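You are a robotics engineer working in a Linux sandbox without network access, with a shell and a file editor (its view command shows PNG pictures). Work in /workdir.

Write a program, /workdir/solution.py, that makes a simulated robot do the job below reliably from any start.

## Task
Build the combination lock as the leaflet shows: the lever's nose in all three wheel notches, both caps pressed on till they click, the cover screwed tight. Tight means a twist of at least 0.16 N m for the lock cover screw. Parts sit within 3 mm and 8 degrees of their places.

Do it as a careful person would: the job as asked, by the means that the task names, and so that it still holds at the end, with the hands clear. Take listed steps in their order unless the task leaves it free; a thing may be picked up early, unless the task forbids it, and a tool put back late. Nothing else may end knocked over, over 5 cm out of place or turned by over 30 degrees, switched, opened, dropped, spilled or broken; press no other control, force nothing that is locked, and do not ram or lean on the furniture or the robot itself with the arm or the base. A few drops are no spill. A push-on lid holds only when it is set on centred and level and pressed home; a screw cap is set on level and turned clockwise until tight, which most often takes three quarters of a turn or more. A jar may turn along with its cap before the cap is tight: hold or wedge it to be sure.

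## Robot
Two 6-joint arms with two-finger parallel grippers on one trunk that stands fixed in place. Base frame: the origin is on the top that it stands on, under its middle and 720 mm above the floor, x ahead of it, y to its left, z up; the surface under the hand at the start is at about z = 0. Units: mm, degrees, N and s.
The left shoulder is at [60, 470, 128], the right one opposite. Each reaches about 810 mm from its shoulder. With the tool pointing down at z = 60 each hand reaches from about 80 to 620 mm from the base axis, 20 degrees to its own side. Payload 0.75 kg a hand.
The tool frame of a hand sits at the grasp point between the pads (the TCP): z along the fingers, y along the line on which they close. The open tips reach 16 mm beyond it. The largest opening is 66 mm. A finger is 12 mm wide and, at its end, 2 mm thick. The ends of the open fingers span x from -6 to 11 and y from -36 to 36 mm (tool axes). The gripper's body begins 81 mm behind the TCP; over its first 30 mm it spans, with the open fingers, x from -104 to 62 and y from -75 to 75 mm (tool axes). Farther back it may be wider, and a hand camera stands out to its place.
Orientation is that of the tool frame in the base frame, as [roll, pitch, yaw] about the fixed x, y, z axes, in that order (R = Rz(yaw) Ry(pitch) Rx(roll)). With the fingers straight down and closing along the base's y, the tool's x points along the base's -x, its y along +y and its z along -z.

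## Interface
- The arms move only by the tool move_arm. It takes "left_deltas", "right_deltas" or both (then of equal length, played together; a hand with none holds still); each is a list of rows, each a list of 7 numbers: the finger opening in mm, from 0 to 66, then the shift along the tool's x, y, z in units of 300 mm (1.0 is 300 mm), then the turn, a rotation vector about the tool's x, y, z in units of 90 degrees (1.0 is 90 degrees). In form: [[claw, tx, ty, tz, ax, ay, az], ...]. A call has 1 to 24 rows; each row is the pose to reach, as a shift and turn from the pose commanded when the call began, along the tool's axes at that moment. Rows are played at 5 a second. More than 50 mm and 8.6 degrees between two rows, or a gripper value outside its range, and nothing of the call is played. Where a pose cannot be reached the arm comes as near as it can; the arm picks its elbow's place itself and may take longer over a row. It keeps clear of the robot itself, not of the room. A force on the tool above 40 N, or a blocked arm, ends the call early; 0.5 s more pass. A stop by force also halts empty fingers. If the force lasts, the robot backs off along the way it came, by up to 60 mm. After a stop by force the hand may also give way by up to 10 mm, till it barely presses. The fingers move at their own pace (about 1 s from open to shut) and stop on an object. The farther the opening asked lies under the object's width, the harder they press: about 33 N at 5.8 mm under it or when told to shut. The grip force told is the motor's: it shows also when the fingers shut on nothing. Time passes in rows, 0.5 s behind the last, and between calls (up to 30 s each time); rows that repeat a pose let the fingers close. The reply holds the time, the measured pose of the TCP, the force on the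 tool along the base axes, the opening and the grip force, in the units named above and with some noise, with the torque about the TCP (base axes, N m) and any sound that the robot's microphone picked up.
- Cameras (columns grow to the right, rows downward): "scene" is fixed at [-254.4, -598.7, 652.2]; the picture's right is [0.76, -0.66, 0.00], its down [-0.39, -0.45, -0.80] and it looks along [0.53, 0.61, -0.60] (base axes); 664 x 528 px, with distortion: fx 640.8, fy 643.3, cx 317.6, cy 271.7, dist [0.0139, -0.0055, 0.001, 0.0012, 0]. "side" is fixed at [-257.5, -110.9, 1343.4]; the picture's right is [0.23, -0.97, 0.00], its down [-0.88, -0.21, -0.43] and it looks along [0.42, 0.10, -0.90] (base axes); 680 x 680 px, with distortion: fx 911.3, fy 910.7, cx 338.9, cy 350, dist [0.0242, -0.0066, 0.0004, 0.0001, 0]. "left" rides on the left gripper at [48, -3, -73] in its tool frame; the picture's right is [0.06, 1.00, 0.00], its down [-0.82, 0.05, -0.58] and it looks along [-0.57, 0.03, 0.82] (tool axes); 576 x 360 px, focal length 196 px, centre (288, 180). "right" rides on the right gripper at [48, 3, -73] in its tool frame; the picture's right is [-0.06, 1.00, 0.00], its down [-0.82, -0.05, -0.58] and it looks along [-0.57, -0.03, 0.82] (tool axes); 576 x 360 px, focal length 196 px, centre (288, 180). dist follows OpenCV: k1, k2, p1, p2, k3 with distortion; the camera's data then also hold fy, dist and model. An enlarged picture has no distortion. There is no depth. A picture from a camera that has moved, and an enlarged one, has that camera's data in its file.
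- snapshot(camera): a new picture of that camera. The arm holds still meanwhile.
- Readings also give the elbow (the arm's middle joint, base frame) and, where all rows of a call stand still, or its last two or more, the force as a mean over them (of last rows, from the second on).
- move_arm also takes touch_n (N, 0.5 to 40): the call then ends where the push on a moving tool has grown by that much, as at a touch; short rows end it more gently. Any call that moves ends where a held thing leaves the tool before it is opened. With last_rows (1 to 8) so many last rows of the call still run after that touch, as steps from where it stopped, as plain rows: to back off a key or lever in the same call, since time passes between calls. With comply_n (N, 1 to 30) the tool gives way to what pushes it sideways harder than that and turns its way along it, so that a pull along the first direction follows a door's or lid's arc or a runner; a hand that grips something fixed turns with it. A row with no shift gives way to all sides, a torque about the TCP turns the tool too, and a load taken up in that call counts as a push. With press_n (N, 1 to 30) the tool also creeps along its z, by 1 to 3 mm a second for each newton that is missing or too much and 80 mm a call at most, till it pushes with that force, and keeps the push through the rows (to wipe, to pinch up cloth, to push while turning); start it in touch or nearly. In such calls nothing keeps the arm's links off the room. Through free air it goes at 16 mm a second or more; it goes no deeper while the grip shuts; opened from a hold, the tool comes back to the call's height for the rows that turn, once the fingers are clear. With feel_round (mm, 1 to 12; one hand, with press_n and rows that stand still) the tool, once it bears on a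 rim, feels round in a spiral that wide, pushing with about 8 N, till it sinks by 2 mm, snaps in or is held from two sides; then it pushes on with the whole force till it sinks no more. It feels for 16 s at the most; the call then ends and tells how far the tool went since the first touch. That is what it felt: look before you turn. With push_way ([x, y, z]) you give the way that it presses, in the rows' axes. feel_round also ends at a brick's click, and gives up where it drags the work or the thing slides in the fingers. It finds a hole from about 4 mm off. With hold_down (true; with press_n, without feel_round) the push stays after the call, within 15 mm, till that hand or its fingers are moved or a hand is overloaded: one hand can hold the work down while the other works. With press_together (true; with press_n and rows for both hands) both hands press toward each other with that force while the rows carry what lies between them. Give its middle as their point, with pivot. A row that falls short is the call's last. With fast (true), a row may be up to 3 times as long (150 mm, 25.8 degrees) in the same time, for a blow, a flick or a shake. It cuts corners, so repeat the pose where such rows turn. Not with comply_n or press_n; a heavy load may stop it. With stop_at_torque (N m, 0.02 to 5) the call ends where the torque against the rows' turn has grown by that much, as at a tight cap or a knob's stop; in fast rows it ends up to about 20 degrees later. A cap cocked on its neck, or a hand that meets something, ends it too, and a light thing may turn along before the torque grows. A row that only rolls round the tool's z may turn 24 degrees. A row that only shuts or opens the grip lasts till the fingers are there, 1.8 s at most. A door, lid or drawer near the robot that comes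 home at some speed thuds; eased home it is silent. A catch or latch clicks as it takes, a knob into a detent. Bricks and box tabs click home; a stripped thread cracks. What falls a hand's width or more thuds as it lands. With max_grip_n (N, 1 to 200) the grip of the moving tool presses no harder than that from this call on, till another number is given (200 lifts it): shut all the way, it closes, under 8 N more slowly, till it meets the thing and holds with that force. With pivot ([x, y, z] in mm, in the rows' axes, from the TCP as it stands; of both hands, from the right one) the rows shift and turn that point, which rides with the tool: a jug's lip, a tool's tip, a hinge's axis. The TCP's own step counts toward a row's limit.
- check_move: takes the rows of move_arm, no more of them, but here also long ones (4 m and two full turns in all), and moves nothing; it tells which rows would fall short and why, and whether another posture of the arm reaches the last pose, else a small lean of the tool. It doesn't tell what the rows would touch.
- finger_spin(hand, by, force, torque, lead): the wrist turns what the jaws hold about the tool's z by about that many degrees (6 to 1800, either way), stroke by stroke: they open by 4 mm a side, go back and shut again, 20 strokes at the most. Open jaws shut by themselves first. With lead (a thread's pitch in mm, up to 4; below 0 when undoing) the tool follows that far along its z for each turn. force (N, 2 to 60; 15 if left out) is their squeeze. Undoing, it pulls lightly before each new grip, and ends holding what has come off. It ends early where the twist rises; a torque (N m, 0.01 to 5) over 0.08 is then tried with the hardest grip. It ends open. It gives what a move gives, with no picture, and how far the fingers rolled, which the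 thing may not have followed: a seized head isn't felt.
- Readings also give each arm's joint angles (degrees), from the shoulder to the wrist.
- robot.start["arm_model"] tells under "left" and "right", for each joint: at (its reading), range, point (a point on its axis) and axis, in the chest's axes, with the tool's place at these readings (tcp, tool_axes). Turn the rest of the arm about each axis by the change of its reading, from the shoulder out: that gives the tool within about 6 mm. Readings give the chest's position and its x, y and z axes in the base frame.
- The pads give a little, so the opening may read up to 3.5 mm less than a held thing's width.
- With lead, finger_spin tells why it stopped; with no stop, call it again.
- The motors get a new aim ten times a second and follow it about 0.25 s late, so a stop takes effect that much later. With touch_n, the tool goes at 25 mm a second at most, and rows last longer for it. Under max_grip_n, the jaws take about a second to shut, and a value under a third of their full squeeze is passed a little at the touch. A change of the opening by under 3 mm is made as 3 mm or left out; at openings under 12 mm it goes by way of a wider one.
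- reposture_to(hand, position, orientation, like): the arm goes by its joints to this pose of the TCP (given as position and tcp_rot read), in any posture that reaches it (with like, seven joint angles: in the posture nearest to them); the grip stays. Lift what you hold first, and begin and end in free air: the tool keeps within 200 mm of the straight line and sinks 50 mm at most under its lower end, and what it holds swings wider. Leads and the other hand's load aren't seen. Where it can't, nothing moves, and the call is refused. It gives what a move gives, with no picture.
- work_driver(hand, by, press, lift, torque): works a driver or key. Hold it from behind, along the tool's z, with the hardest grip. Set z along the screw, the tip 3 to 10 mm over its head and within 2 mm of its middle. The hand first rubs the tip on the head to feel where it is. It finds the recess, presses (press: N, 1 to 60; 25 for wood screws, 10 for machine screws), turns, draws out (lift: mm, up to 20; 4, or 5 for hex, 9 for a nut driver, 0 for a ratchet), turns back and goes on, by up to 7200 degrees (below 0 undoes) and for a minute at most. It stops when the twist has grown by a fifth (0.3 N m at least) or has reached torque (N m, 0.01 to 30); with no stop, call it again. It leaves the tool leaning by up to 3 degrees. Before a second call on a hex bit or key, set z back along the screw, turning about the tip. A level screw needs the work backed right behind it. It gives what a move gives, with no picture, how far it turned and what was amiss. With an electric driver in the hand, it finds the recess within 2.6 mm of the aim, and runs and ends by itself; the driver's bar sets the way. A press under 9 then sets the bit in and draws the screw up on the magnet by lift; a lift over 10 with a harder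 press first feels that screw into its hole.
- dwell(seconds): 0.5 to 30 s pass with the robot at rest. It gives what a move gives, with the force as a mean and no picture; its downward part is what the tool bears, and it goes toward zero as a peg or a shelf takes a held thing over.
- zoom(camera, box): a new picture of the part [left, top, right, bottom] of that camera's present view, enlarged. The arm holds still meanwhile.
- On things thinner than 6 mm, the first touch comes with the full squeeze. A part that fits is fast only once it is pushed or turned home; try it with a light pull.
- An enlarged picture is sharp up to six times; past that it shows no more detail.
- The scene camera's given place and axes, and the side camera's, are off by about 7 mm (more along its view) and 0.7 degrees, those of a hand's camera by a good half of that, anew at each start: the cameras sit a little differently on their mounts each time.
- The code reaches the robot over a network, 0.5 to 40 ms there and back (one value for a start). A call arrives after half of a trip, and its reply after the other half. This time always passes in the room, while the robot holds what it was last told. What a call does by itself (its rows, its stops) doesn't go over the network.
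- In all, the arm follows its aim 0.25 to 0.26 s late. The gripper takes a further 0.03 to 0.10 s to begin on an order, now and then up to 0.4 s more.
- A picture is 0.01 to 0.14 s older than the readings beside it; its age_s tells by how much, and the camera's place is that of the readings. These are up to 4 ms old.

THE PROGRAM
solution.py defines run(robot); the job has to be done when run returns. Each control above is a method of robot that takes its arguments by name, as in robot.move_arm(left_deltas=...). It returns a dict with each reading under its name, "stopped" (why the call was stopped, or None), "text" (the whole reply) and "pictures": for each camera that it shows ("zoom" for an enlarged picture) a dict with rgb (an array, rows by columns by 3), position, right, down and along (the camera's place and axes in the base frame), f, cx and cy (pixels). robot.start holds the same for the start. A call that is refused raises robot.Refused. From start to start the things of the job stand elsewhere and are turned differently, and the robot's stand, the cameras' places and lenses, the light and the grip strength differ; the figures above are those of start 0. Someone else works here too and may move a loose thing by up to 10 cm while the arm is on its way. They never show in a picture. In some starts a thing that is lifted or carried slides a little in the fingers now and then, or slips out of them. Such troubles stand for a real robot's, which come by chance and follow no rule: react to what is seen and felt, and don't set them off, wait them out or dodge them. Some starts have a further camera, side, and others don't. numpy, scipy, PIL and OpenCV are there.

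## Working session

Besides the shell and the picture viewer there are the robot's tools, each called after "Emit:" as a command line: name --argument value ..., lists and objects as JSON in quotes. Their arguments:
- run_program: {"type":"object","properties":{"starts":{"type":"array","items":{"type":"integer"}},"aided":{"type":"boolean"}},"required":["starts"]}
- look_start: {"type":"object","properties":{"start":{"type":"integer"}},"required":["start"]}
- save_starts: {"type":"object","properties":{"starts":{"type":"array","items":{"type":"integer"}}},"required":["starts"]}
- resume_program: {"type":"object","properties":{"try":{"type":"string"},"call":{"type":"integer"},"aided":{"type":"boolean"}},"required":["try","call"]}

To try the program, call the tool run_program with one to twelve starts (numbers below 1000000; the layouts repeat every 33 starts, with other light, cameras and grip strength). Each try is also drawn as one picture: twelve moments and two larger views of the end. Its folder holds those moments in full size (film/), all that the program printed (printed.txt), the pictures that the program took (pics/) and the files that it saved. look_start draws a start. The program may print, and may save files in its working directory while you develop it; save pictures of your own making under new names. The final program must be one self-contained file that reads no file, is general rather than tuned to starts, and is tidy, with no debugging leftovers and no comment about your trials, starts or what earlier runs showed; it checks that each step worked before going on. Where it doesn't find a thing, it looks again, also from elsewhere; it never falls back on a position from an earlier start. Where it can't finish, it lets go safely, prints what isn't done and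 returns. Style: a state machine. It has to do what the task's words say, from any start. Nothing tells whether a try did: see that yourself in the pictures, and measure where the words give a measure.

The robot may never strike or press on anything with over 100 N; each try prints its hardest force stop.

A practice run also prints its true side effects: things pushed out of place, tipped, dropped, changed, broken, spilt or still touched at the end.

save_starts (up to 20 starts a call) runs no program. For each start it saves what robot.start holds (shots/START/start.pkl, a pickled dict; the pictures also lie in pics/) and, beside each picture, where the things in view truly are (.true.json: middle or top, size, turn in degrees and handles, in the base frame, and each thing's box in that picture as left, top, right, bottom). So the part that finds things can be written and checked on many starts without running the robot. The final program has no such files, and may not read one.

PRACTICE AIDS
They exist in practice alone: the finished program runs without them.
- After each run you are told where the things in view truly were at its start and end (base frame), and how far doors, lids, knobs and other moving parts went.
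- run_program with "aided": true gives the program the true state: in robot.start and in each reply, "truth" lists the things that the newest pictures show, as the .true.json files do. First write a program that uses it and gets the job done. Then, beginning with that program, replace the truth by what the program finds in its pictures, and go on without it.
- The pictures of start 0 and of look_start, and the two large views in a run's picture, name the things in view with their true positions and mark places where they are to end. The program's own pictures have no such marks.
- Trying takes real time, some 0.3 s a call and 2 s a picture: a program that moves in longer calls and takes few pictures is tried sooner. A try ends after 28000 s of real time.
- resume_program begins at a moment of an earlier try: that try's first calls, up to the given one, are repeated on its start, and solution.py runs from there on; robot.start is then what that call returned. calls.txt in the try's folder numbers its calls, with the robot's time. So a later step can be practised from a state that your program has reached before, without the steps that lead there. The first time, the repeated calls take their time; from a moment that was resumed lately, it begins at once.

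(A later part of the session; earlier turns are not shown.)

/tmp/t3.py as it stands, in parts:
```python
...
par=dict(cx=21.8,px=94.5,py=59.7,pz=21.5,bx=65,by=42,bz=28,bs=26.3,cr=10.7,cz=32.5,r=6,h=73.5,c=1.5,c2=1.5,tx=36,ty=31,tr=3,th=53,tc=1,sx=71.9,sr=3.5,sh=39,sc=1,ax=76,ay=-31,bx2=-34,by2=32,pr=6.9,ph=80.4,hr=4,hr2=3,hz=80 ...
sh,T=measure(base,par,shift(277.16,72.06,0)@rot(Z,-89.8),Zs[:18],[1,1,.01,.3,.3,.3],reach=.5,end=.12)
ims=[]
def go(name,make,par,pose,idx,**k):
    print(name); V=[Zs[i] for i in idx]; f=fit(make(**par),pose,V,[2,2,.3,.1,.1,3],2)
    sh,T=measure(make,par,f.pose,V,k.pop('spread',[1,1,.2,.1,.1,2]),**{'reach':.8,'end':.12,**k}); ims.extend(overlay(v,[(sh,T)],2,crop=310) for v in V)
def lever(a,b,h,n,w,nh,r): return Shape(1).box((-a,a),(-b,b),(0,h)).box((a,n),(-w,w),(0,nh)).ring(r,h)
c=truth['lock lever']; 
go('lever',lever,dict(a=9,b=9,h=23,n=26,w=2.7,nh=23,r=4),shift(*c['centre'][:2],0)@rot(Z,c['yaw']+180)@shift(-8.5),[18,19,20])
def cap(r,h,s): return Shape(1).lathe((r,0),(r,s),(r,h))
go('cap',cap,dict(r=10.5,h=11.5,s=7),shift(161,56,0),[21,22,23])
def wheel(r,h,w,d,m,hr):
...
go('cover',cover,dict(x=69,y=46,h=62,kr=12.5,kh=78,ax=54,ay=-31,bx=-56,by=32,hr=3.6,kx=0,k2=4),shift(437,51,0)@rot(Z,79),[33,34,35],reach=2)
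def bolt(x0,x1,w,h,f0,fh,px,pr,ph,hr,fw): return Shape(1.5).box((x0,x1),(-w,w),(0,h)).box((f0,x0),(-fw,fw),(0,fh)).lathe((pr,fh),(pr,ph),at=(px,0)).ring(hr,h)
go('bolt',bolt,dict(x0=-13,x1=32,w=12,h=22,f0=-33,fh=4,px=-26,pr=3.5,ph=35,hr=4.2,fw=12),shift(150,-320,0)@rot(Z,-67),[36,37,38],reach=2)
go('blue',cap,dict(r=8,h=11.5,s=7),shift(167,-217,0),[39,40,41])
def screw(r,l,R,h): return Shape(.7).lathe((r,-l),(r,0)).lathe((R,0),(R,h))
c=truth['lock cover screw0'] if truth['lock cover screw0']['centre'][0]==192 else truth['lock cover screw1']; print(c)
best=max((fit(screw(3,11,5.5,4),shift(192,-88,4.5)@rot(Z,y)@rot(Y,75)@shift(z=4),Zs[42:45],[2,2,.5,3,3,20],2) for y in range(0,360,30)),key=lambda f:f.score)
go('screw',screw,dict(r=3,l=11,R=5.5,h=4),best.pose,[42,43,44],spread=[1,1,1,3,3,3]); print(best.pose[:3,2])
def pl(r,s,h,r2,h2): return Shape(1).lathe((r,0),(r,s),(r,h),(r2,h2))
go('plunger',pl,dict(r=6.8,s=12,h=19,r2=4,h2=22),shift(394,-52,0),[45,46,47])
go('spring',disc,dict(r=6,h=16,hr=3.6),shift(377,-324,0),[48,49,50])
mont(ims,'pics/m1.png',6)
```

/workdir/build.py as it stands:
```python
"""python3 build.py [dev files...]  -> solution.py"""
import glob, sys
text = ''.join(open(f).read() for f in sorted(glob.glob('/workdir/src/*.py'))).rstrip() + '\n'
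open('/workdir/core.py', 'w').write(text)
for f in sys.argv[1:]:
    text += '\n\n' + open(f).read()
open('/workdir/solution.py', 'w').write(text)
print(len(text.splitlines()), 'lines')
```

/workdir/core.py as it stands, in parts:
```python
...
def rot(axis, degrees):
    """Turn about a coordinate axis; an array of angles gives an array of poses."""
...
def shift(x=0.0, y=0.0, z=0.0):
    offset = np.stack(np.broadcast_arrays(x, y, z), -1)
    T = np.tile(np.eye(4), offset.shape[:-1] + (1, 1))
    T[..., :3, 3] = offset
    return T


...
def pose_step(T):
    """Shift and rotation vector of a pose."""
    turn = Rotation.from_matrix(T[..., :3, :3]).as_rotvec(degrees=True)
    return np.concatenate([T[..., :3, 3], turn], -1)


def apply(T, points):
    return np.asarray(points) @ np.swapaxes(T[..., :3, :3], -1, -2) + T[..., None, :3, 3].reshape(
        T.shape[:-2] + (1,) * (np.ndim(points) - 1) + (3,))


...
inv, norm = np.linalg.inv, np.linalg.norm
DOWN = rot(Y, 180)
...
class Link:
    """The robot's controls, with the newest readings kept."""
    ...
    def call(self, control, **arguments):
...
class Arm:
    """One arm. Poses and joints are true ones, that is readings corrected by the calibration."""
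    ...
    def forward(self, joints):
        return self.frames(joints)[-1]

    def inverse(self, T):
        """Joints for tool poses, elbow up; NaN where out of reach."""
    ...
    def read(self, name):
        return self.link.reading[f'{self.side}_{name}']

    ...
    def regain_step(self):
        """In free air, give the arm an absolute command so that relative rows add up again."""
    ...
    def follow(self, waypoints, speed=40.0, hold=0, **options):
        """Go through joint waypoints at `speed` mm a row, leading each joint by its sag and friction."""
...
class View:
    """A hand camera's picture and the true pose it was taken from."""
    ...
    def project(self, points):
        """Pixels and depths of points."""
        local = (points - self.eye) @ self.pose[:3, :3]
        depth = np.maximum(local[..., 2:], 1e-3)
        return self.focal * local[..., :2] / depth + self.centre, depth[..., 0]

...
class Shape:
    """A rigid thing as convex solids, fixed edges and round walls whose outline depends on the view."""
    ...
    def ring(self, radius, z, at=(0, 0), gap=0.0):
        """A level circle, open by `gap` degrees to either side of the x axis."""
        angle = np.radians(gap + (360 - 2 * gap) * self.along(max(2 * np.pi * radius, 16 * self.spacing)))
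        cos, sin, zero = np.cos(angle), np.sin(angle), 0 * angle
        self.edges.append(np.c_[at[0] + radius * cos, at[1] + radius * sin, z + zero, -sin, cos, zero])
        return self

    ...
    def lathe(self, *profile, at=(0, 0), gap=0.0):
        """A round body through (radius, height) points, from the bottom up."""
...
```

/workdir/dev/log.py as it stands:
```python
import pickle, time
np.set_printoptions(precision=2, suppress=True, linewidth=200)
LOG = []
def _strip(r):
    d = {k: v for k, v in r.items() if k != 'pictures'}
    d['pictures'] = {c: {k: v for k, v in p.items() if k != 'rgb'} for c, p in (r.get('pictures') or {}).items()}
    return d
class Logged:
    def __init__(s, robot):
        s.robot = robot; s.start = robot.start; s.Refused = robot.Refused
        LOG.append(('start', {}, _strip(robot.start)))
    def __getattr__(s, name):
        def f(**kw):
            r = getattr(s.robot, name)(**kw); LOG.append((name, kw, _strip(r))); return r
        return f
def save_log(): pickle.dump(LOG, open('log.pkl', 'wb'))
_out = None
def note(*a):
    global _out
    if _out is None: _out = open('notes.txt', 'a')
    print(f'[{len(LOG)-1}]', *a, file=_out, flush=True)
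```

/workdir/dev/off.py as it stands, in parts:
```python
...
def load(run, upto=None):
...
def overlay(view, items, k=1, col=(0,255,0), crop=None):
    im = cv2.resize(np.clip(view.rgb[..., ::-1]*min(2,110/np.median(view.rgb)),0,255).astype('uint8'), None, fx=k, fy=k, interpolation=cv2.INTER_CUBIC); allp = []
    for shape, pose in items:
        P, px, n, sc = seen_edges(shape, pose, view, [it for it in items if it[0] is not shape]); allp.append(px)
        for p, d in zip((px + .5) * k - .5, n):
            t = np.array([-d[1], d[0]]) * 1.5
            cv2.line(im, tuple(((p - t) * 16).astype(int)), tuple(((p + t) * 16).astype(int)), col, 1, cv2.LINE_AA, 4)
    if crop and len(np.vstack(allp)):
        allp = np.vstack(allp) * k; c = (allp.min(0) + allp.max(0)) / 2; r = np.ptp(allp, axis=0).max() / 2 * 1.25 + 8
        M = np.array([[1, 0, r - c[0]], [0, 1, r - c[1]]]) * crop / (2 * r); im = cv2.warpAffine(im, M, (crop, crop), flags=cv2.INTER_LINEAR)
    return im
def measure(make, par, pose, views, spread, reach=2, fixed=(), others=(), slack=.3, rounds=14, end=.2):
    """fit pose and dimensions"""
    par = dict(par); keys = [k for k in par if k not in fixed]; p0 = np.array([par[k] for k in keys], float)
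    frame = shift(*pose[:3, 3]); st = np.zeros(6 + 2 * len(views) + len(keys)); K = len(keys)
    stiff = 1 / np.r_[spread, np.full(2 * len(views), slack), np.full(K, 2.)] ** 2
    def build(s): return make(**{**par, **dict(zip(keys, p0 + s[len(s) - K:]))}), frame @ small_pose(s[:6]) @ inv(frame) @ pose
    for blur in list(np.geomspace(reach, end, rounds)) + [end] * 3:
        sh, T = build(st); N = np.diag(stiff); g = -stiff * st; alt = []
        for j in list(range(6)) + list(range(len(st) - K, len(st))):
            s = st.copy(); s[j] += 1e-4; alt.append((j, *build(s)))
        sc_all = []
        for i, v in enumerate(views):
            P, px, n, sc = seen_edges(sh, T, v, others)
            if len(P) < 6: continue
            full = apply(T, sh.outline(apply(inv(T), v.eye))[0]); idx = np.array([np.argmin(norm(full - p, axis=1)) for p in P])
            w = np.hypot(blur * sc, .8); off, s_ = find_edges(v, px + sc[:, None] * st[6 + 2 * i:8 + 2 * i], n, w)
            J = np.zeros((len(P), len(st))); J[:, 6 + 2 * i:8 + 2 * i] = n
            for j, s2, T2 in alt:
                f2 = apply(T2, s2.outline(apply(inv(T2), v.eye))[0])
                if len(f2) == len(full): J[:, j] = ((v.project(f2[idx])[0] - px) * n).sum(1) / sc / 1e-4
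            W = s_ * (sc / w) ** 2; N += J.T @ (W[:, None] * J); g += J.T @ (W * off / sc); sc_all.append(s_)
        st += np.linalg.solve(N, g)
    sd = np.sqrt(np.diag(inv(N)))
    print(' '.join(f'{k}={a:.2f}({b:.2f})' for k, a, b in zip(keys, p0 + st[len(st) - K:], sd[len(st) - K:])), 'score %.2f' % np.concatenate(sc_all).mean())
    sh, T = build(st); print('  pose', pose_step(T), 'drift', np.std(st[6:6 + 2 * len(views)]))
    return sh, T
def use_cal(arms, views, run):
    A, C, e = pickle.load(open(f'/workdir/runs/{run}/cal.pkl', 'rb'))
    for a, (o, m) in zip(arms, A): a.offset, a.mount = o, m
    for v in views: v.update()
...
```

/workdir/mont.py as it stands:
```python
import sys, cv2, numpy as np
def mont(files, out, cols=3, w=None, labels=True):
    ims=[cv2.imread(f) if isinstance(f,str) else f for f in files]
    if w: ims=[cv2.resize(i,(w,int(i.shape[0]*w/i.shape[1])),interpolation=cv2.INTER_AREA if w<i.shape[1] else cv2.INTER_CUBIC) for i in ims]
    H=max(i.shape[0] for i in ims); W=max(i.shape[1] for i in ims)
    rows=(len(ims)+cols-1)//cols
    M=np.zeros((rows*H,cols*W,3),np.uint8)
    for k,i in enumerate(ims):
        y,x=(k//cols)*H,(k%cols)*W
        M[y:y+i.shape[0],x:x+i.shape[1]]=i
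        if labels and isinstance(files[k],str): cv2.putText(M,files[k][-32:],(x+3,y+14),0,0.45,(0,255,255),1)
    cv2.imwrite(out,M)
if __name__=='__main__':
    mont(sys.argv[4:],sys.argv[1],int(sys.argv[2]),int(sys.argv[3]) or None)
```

View /workdir/pics/m1.png

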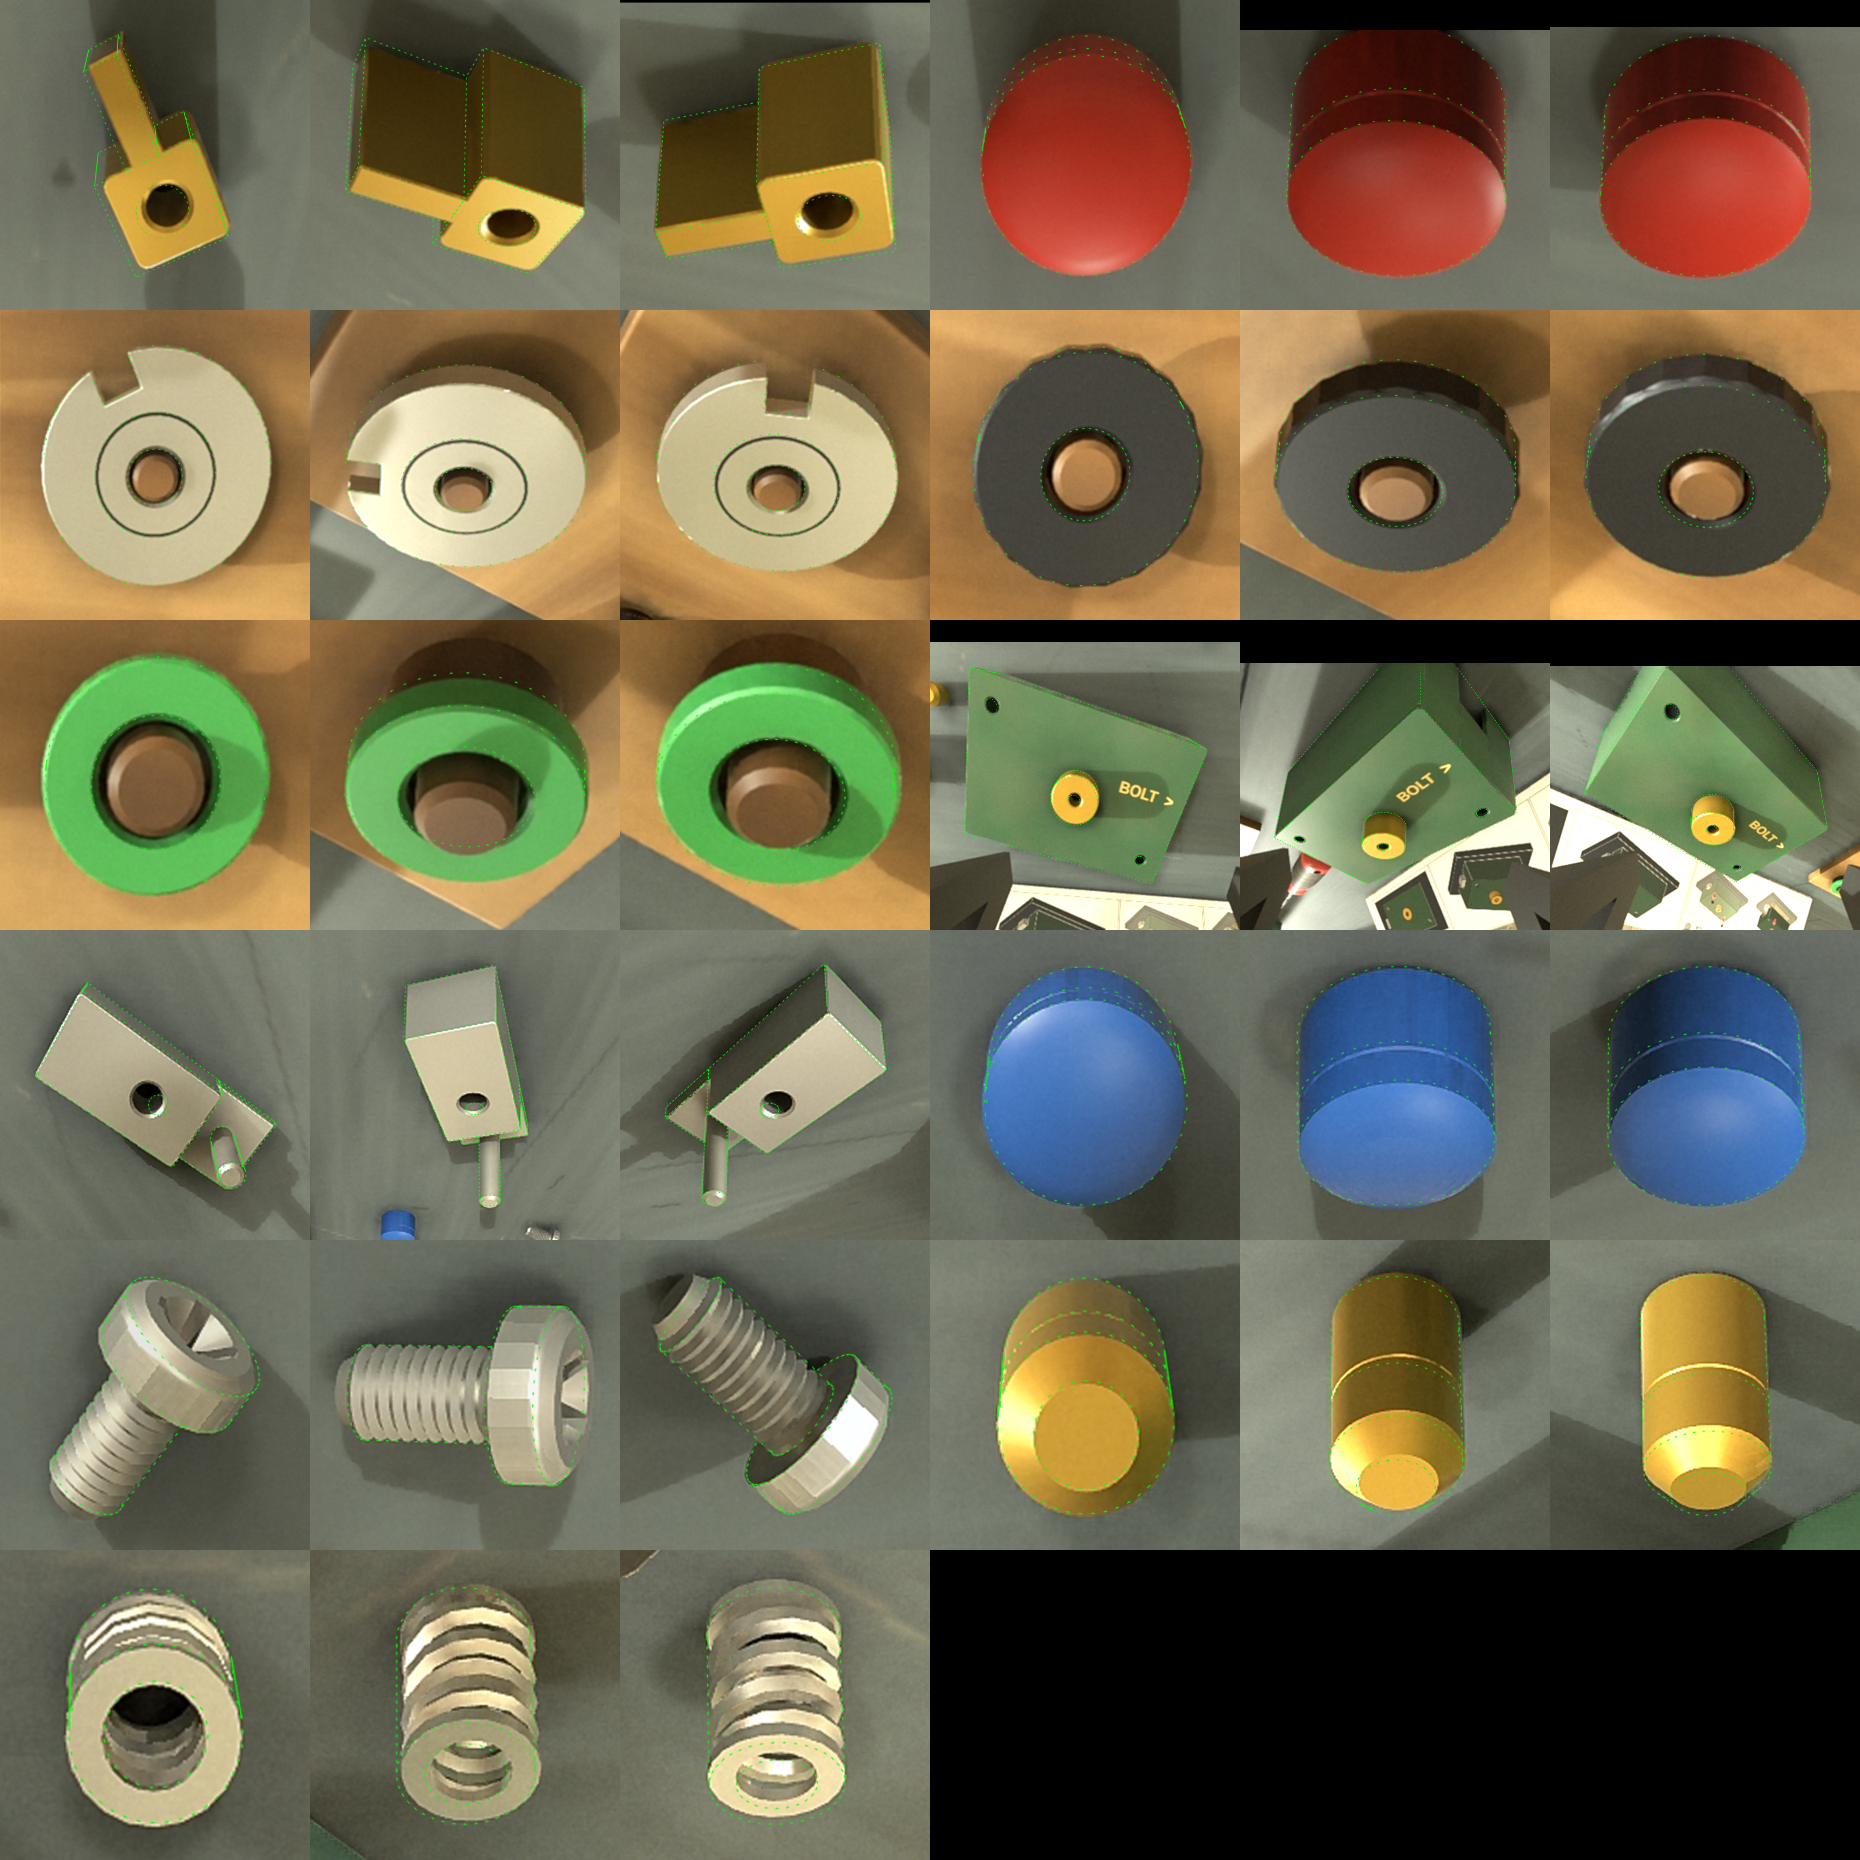

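```bash
cd /workdir; python3 - <<'EOF'
s=open('dev/off.py').read()
s=s.replace("p0 = np.array([par[k] for k in keys], float)","p0 = np.array([par[k] for k in keys], float) + np.arange(1, len(keys) + 1) ** 2 * 1.3e-4 + .003")
open('dev/off.py','w').write(s)
s=open('/tmp/t3.py').read()
s=s.replace("sh,T=measure(base","#sh,T=measure(base").replace("[1,1,.2,.1,.1,2]","[1,1,2,.1,.1,2]").replace("[2,2,.3,.1,.1,3]","[2,2,2,.1,.1,3]")
s=s.replace("hr,fw): return","hr,fw,hx): return").replace("at=(px,0)).ring(hr,h)","at=(px,0)).ring(hr,h,(hx,0))").replace("x0=-13,x1=32,w=12,h=22,f0=-33,fh=4,px=-26,pr=3.5,ph=35,hr=4.2,fw=12","x0=-13.2,x1=30.9,w=12,h=17.5,f0=-34,fh=4.4,px=-23.3,pr=3.5,ph=35.2,hr=4.5,fw=12,hx=1.5").replace("[36,37,38],reach=2","[36,37,38]")
s=s.replace("a=9,b=9,h=23,n=26,w=2.7,nh=23,r=4","a=8.7,b=8.7,h=23,n=26,w=3,nh=22.5,r=4").replace("r=10.5,h=11.5,s=7","r=10.5,h=10.5,s=7.3").replace("r=8,h=11.5,s=7","r=8,h=10.5,s=7.3").replace("s=12,h=19,r2=4,h2=22","s=12,h=18.5,r2=4,h2=22").replace("kr=12.5","kr=14.1")
s=s.replace("def screw(r,l,R,h): return Shape(.7).lathe((r,-l),(r,0)).lathe((R,0),(R,h))","def screw(r,l,R,h,r0=2,l0=12,R2=4.3,h2=4.2): return Shape(.7).lathe((r0,-l0),(r,-l),(r,0)).lathe((R,0),(R,h),(R2,h2))").replace("dict(r=3,l=11,R=5.5,h=4)","dict(r=3,l=10.7,R=5.5,h=3.2,r0=2,l0=12,R2=4.3,h2=4.2)")
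s=s.replace("mont(ims,'pics/m1.png',6)","mont(ims[:3]+ims[18:21]+ims[24:30],'pics/m1.png',6)")
open('/tmp/t3.py','w').write(s)
EOF
python3 /tmp/t3.py | cut -c1-220
```

```text
lever
a=8.88(0.03) b=8.84(0.03) h=22.62(0.08) n=25.73(0.07) w=2.99(0.02) nh=22.64(0.08) r=3.72(0.04) score 0.49
  pose [146.32 106.78  -0.36  -0.02  -0.06 119.4 ] drift 0.2178741089316282
cap
r=10.44(0.03) h=10.57(0.07) s=7.65(0.07) score 0.69
  pose [160.41  55.36  -0.69   0.02   0.01   0.  ] drift 0.06194093258404085
wheel
r=26.88(0.05) h=4.71(0.09) w=4.42(0.05) d=19.05(0.07) m=14.22(0.03) hr=6.45(0.04) score 0.70
  pose [ 318.25  271.34   18.77    0.03    0.05 -152.73] drift 0.10286424847707364
disc
r=17.65(0.04) h=4.37(0.08) hr=6.21(0.03) score 0.65
  pose [403.23 267.63  19.1   -0.    -0.06  -0.01] drift 0.10658319400546375
spacer
r=12.39(0.03) h=3.71(0.07) hr=7.06(0.02) score 0.58
  pose [482.56 250.95  18.97   0.04   0.07  -0.  ] drift 0.25976128221598227
cover
x=68.59(0.08) y=45.73(0.06) h=61.31(0.21) kr=14.10(0.04) kh=77.10(0.23) ax=53.66(0.15) ay=-30.84(0.15) bx=-56.07(0.12) by=32.01(0.11) hr=3.35(0.05) kx=-0.26(0.06) k2=3.53(0.08) score 0.61
  pose [435.81  51.08   0.28   0.09  -0.14  78.96] drift 0.17332367310106392
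bolt
x0=-13.12(0.68) x1=30.78(0.67) w=11.90(0.03) h=17.43(0.09) f0=-34.01(0.69) fh=4.38(0.14) px=-23.20(0.68) pr=3.45(0.03) ph=35.17(0.16) hr=4.77(0.06) fw=11.88(0.05) hx=2.28(0.68) score 0.67
  pose [ 150.03 -320.38    0.02   -0.07    0.31  -66.71] drift 0.1440407945969932
blue
r=8.00(0.02) h=10.61(0.06) s=7.61(0.06) score 0.70
  pose [ 166.5  -215.94    0.13   -0.01    0.12   -0.  ] drift 0.10100379209087386
{'name': 'lock cover screw', 'centre': [192.0, -88.0, 4.0], 'size': [11.0, 11.0, 16.0], 'yaw': 26.0, 'tilt': 75, 'foot_top_z': [-3.0, 12.0]}
screw
r=2.98(0.02) l=10.49(0.05) R=5.45(0.02) h=2.96(0.04) r0=0.96(0.09) l0=11.70(0.05) R2=4.33(0.04) h2=4.07(0.03) score 0.62
  pose [ 187.67  -88.      4.69   95.92   22.32 -126.51] drift 0.12404628882573739
[-0.89 -0.39  0.23]
plunger
r=6.81(0.02) s=11.19(0.07) h=18.68(0.07) r2=3.99(0.03) h2=21.73(0.07) score 0.73
  pose [393.28 -50.16  -2.1   -0.     0.17   0.01] drift 0.09369560513880915
spring
r=6.06(0.02) h=16.08(0.07) hr=3.61(0.03) score 0.71
  pose [ 376.82 -322.29   -2.21   -0.02    0.05   -0.  ] drift 0.15739082344655808
```

View /workdir/pics/m1.png

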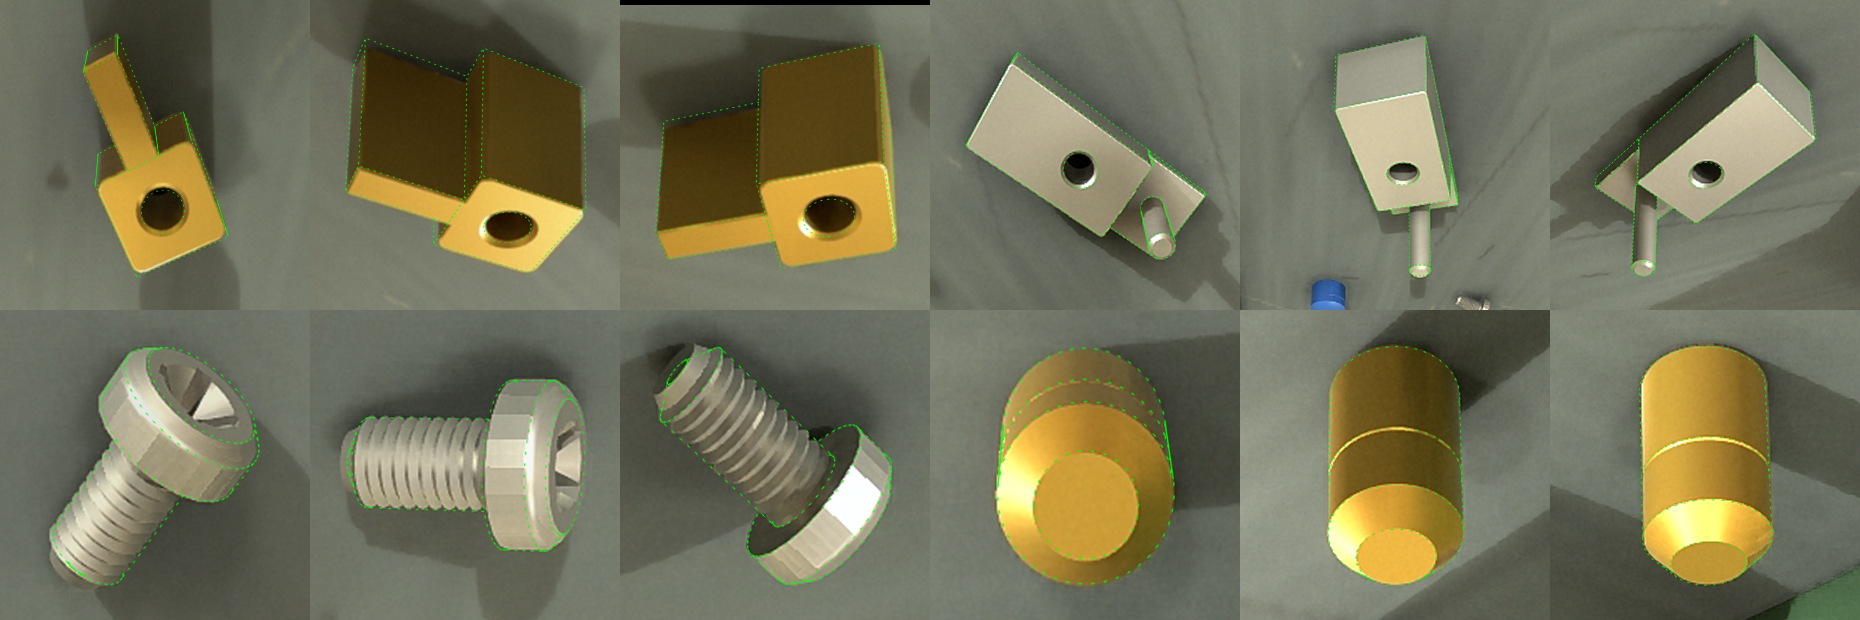

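```bash
cd /workdir
cat > dev/e6.py <<'EOF'
def goto(arm, T, **k): return arm.follow([arm.inverse(T)], **k)
def run(robot):
    link = Link(Logged(robot)); L, R = Arm(link, 'left'), Arm(link, 'right')
    try:
        L.regain_step(); R.regain_step()
        TR = shift(205, -150, 215) @ rot(Z, 68) @ rot(Y, -50) @ DOWN
        goto(R, shift(250, -250, 230) @ rot(Z, 60) @ DOWN); goto(R, TR)
        for yaw, op in ((-112, 66), (-112, 25), (-112, 0), (-22, 0), (-22, 30), (68, 30), (23, 30), (-67, 66), (-180, 30)):
            L.opening = op; goto(L, shift(275, 25, 190) @ rot(Z, yaw) @ DOWN, hold=6)
            v = View(R, link.call('snapshot', camera='right')['pictures']['right'])
            for z, k in ((-10, 4), (-60, 2)):
                c = v.project(apply(L.pose, [0, 0, z]))[0]; h = np.array([288, 180]) / k; c = np.clip(c, h, v.size - h)
                link.call('zoom', camera='right', box=[int(a) for a in (*(c - h), *(c + h))])
            link.call('zoom', camera='left', box=[144, 60, 432, 240])
        goto(L, shift(330, 330, 230) @ rot(Z, -30) @ DOWN)
        for yaw in (0, 90, 180):
            goto(R, shift(200, -120, 150) @ rot(Z, yaw) @ DOWN)
            T = R.forward(R.command)
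            for y in (0,):
                P = [shift(x, y, 20) @ rot(Z, yaw) @ DOWN for x in range(160, 30, -10)]
                rows = [[30, *map(float, pose_step(inv(T) @ p) / ([300] * 3 + [90] * 3))] for p in P]
                note(yaw, link.call('check_move', right_deltas=rows)['text'][:900])
    finally:
        save_log()
EOF
python3 build.py dev/log.py dev/e6.py; python3 -c "
from core import *
import pickle
class R: start=pickle.load(open('shots/0/start.pkl','rb'))
a=Arm(Link(R),'right'); print(a.inverse(shift(205, -150, 215) @ rot(Z, 68) @ rot(Y, -50) @ DOWN))"
```

```text
626 lines
[ 63.79228142 -28.63292969 133.40475079   7.50314583  25.49524792
  -9.48718371]
```

Emit:
run_program --starts '[0]'

```text
start 0: the program ran to its end; ended at 67 s after 62 calls; force stops 0; side effects: none; picture: runs/009_start0/film.png
truly, at the start (base frame, mm): brass lock wheel middle [409.0, 357.0, 21.0], turned -58.0 degrees; wheel spacer middle [490.0, 366.0, 20.0], turned -93.0 degrees; steel lock wheel middle [320.0, 271.0, 21.0], turned -153.0 degrees; wheel spacer middle [487.0, 308.0, 20.0], turned -93.0 degrees; copper lock wheel middle [324.0, 361.0, 21.0], turned -23.0 degrees; wheel spacer middle [484.0, 250.0, 20.0], turned -93.0 degrees; drive disc middle [405.0, 267.0, 21.0], turned -93.0 degrees; lock bolt middle [150.0, -320.0, 18.0], turned -67.0 degrees; lock lever middle [143.0, 115.0, 12.0], turned -61.0 degrees; relock spring middle [377.0, -324.0, 8.0], turned -1.0 degrees; relock plunger middle [394.0, -52.0, 11.0], turned 170.0 degrees; lock cover middle [437.0, 51.0, 39.0], turned 79.0 degrees; post cap middle [161.0, 56.0, 6.0], turned 44.0 degrees; lever cap middle [167.0, -217.0, 6.0], turned -114.0 degrees; lock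 cover screw middle [192.0, -88.0, 4.0], turned 26.0 degrees; lock cover screw middle [98.0, -219.0, 4.0], turned -57.0 degrees
truly, at the end (base frame, mm): brass lock wheel middle [409.0, 357.0, 21.0], turned -58.0 degrees; wheel spacer middle [490.0, 366.0, 20.0], turned -93.0 degrees; steel lock wheel middle [320.0, 271.0, 21.0], turned -153.0 degrees; wheel spacer middle [487.0, 308.0, 20.0], turned -93.0 degrees; copper lock wheel middle [324.0, 361.0, 21.0], turned -23.0 degrees; wheel spacer middle [484.0, 250.0, 20.0], turned -93.0 degrees; drive disc middle [405.0, 267.0, 21.0], turned -93.0 degrees; lock bolt middle [150.0, -320.0, 18.0], turned -67.0 degrees; lock lever middle [143.0, 115.0, 12.0], turned -61.0 degrees; relock spring middle [377.0, -324.0, 8.0], turned -1.0 degrees; relock plunger middle [394.0, -52.0, 11.0], turned 170.0 degrees; lock cover middle [437.0, 51.0, 39.0], turned 79.0 degrees; post cap middle [161.0, 56.0, 6.0], turned 44.0 degrees; lever cap middle [167.0, -217.0, 6.0], turned -114.0 degrees; lock cover screw middle [192.0, -88.0, 4.0], turned 26.0 degrees; lock cover screw middle [98.0, -219.0, 4.0], turned -57.0 degrees
```

```bash
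cd /workdir; cat runs/009_start0/notes.txt | cut -c1-700; cat > /tmp/t4.py <<'EOF'
from dev.off import *
L,arms,views,truth=load('009_start0'); use_cal(arms,views,'008_start0')
ims=[]
for k in (0,1,3,4,6):
    ims+=[overlay(views[4*k+j],[],1.1) for j in (2,1,3)]
    print(views[4*k+3].width)
mont(ims,'pics/m1.png',3)
EOF
python3 /tmp/t4.py
```

```text
[58] 0 right hand would fall short: row 9, 10, 11, 12, 13 (row 9: the arm would meet the robot's body; short by 8.0 mm and 0.0 degrees; no clear posture reaches the last pose from here)
[60] 90 right hand would fall short: row 7, 8, 9, 10, 11, 12, 13 (row 7: the arm would meet the robot's body; short by 7.0 mm and 0.0 degrees; no clear posture reaches the last pose from here)
[62] 180 right hand would fall short: row 6, 7, 8, 9, 10, 11, 12, 13 (row 6: the arm would meet the robot's body; short by 11.0 mm and 0.0 degrees; no clear posture reaches the last pose from here)
66.0
25.0
0.0
30.0
30.0
```

View /workdir/pics/m1.png

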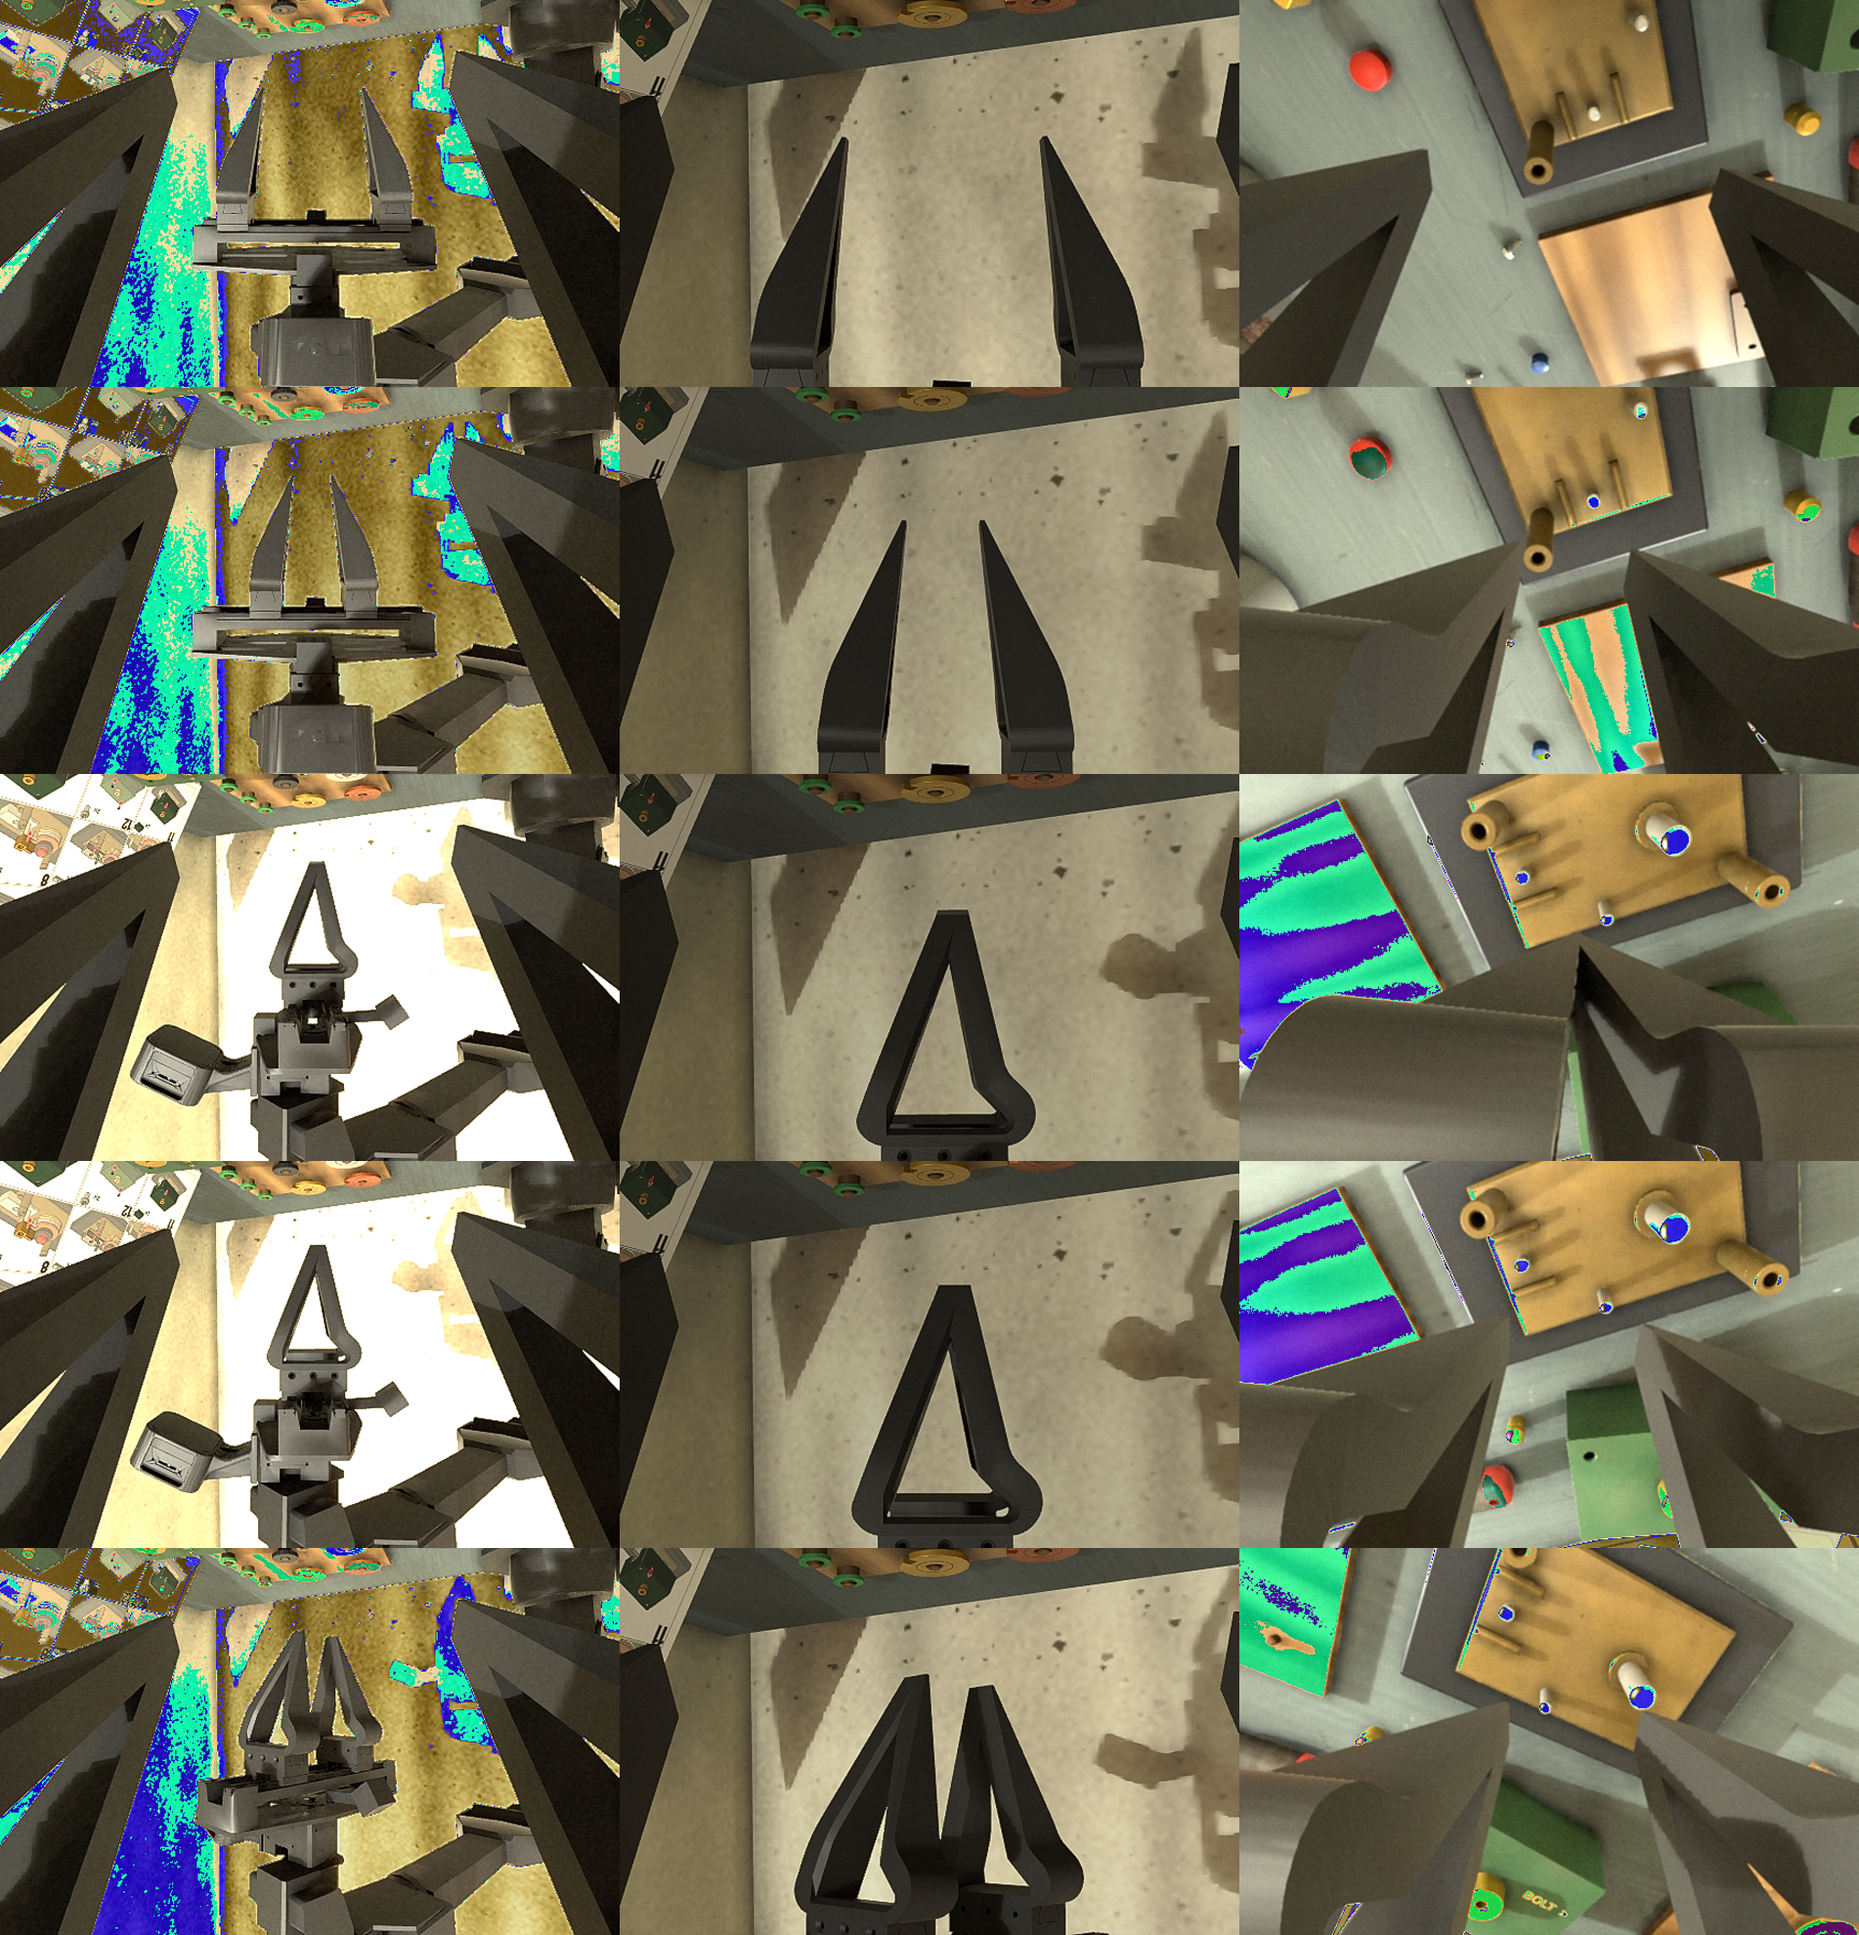

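```bash
cd /workdir; sed -i 's/view.rgb\[..., ::-1\]\*min(2,110/view.rgb[..., ::-1]*min(2.,110/' dev/off.py; cat > /tmp/t4.py <<'EOF'
from dev.off import *
L,arms,views,truth=load('009_start0'); use_cal(arms,views,'008_start0')
def rect(k,j,plane,val,half,z0,z1,s):
    v=views[4*k+j]; T=views[4*k+3].tool
    a,z=np.meshgrid(np.arange(-half,half,1/s),np.arange(z1,z0,-1/s)); c=np.full(a.shape,val,float)
    P=np.dstack([c,a,z] if plane=='x' else [a,c,z]); px=v.project(P@T[:3,:3].T+T[:3,3])[0]
    im=cv2.remap((255*(v.rgb[...,::-1]/255.)**.55).astype('uint8'),px.astype('f'),None,cv2.INTER_CUBIC); g=im.copy(); st=10 if s>4 else 20
    for t in range(-200,200,st):
        cv2.line(g,(int((t+half)*s),0),(int((t+half)*s),9999),(255,128,0) if t else (0,0,255),1); cv2.line(g,(0,int((z1-t)*s)),(9999,int((z1-t)*s)),(255,128,0) if t else (0,0,255),1)
    return cv2.addWeighted(im,.65,g,.35,0)
print([apply(inv(views[4*k+3].tool),views[4*k].eye) for k in range(9)])
mont([rect(1,1,'x',-8,50,-75,25,6),rect(3,1,'y',0,50,-75,25,6),rect(4,1,'y',15,50,-75,25,6),rect(0,2,'x',-15,120,-210,30,2.5),rect(3,2,'y',0,120,-210,30,2.5),rect(5,1,'x',8,50,-75,25,6)],'pics/m1.png',3)
EOF
python3 /tmp/t4.py
```

```text
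[array([-277.44,    4.57,  -28.73]), array([-277.61,    5.65,  -28.83]), array([-277.48,    5.31,  -28.32]), array([  -2.52, -276.74,  -27.53]), array([  -2.58, -277.03,  -27.69]), array([278.24,  -4.3 , -28.41]), array([ 192.96, -199.9 ,  -28.66]), array([-199.03, -192.68,  -28.65]), array([-100.89,  258.  ,  -29.56])]
```

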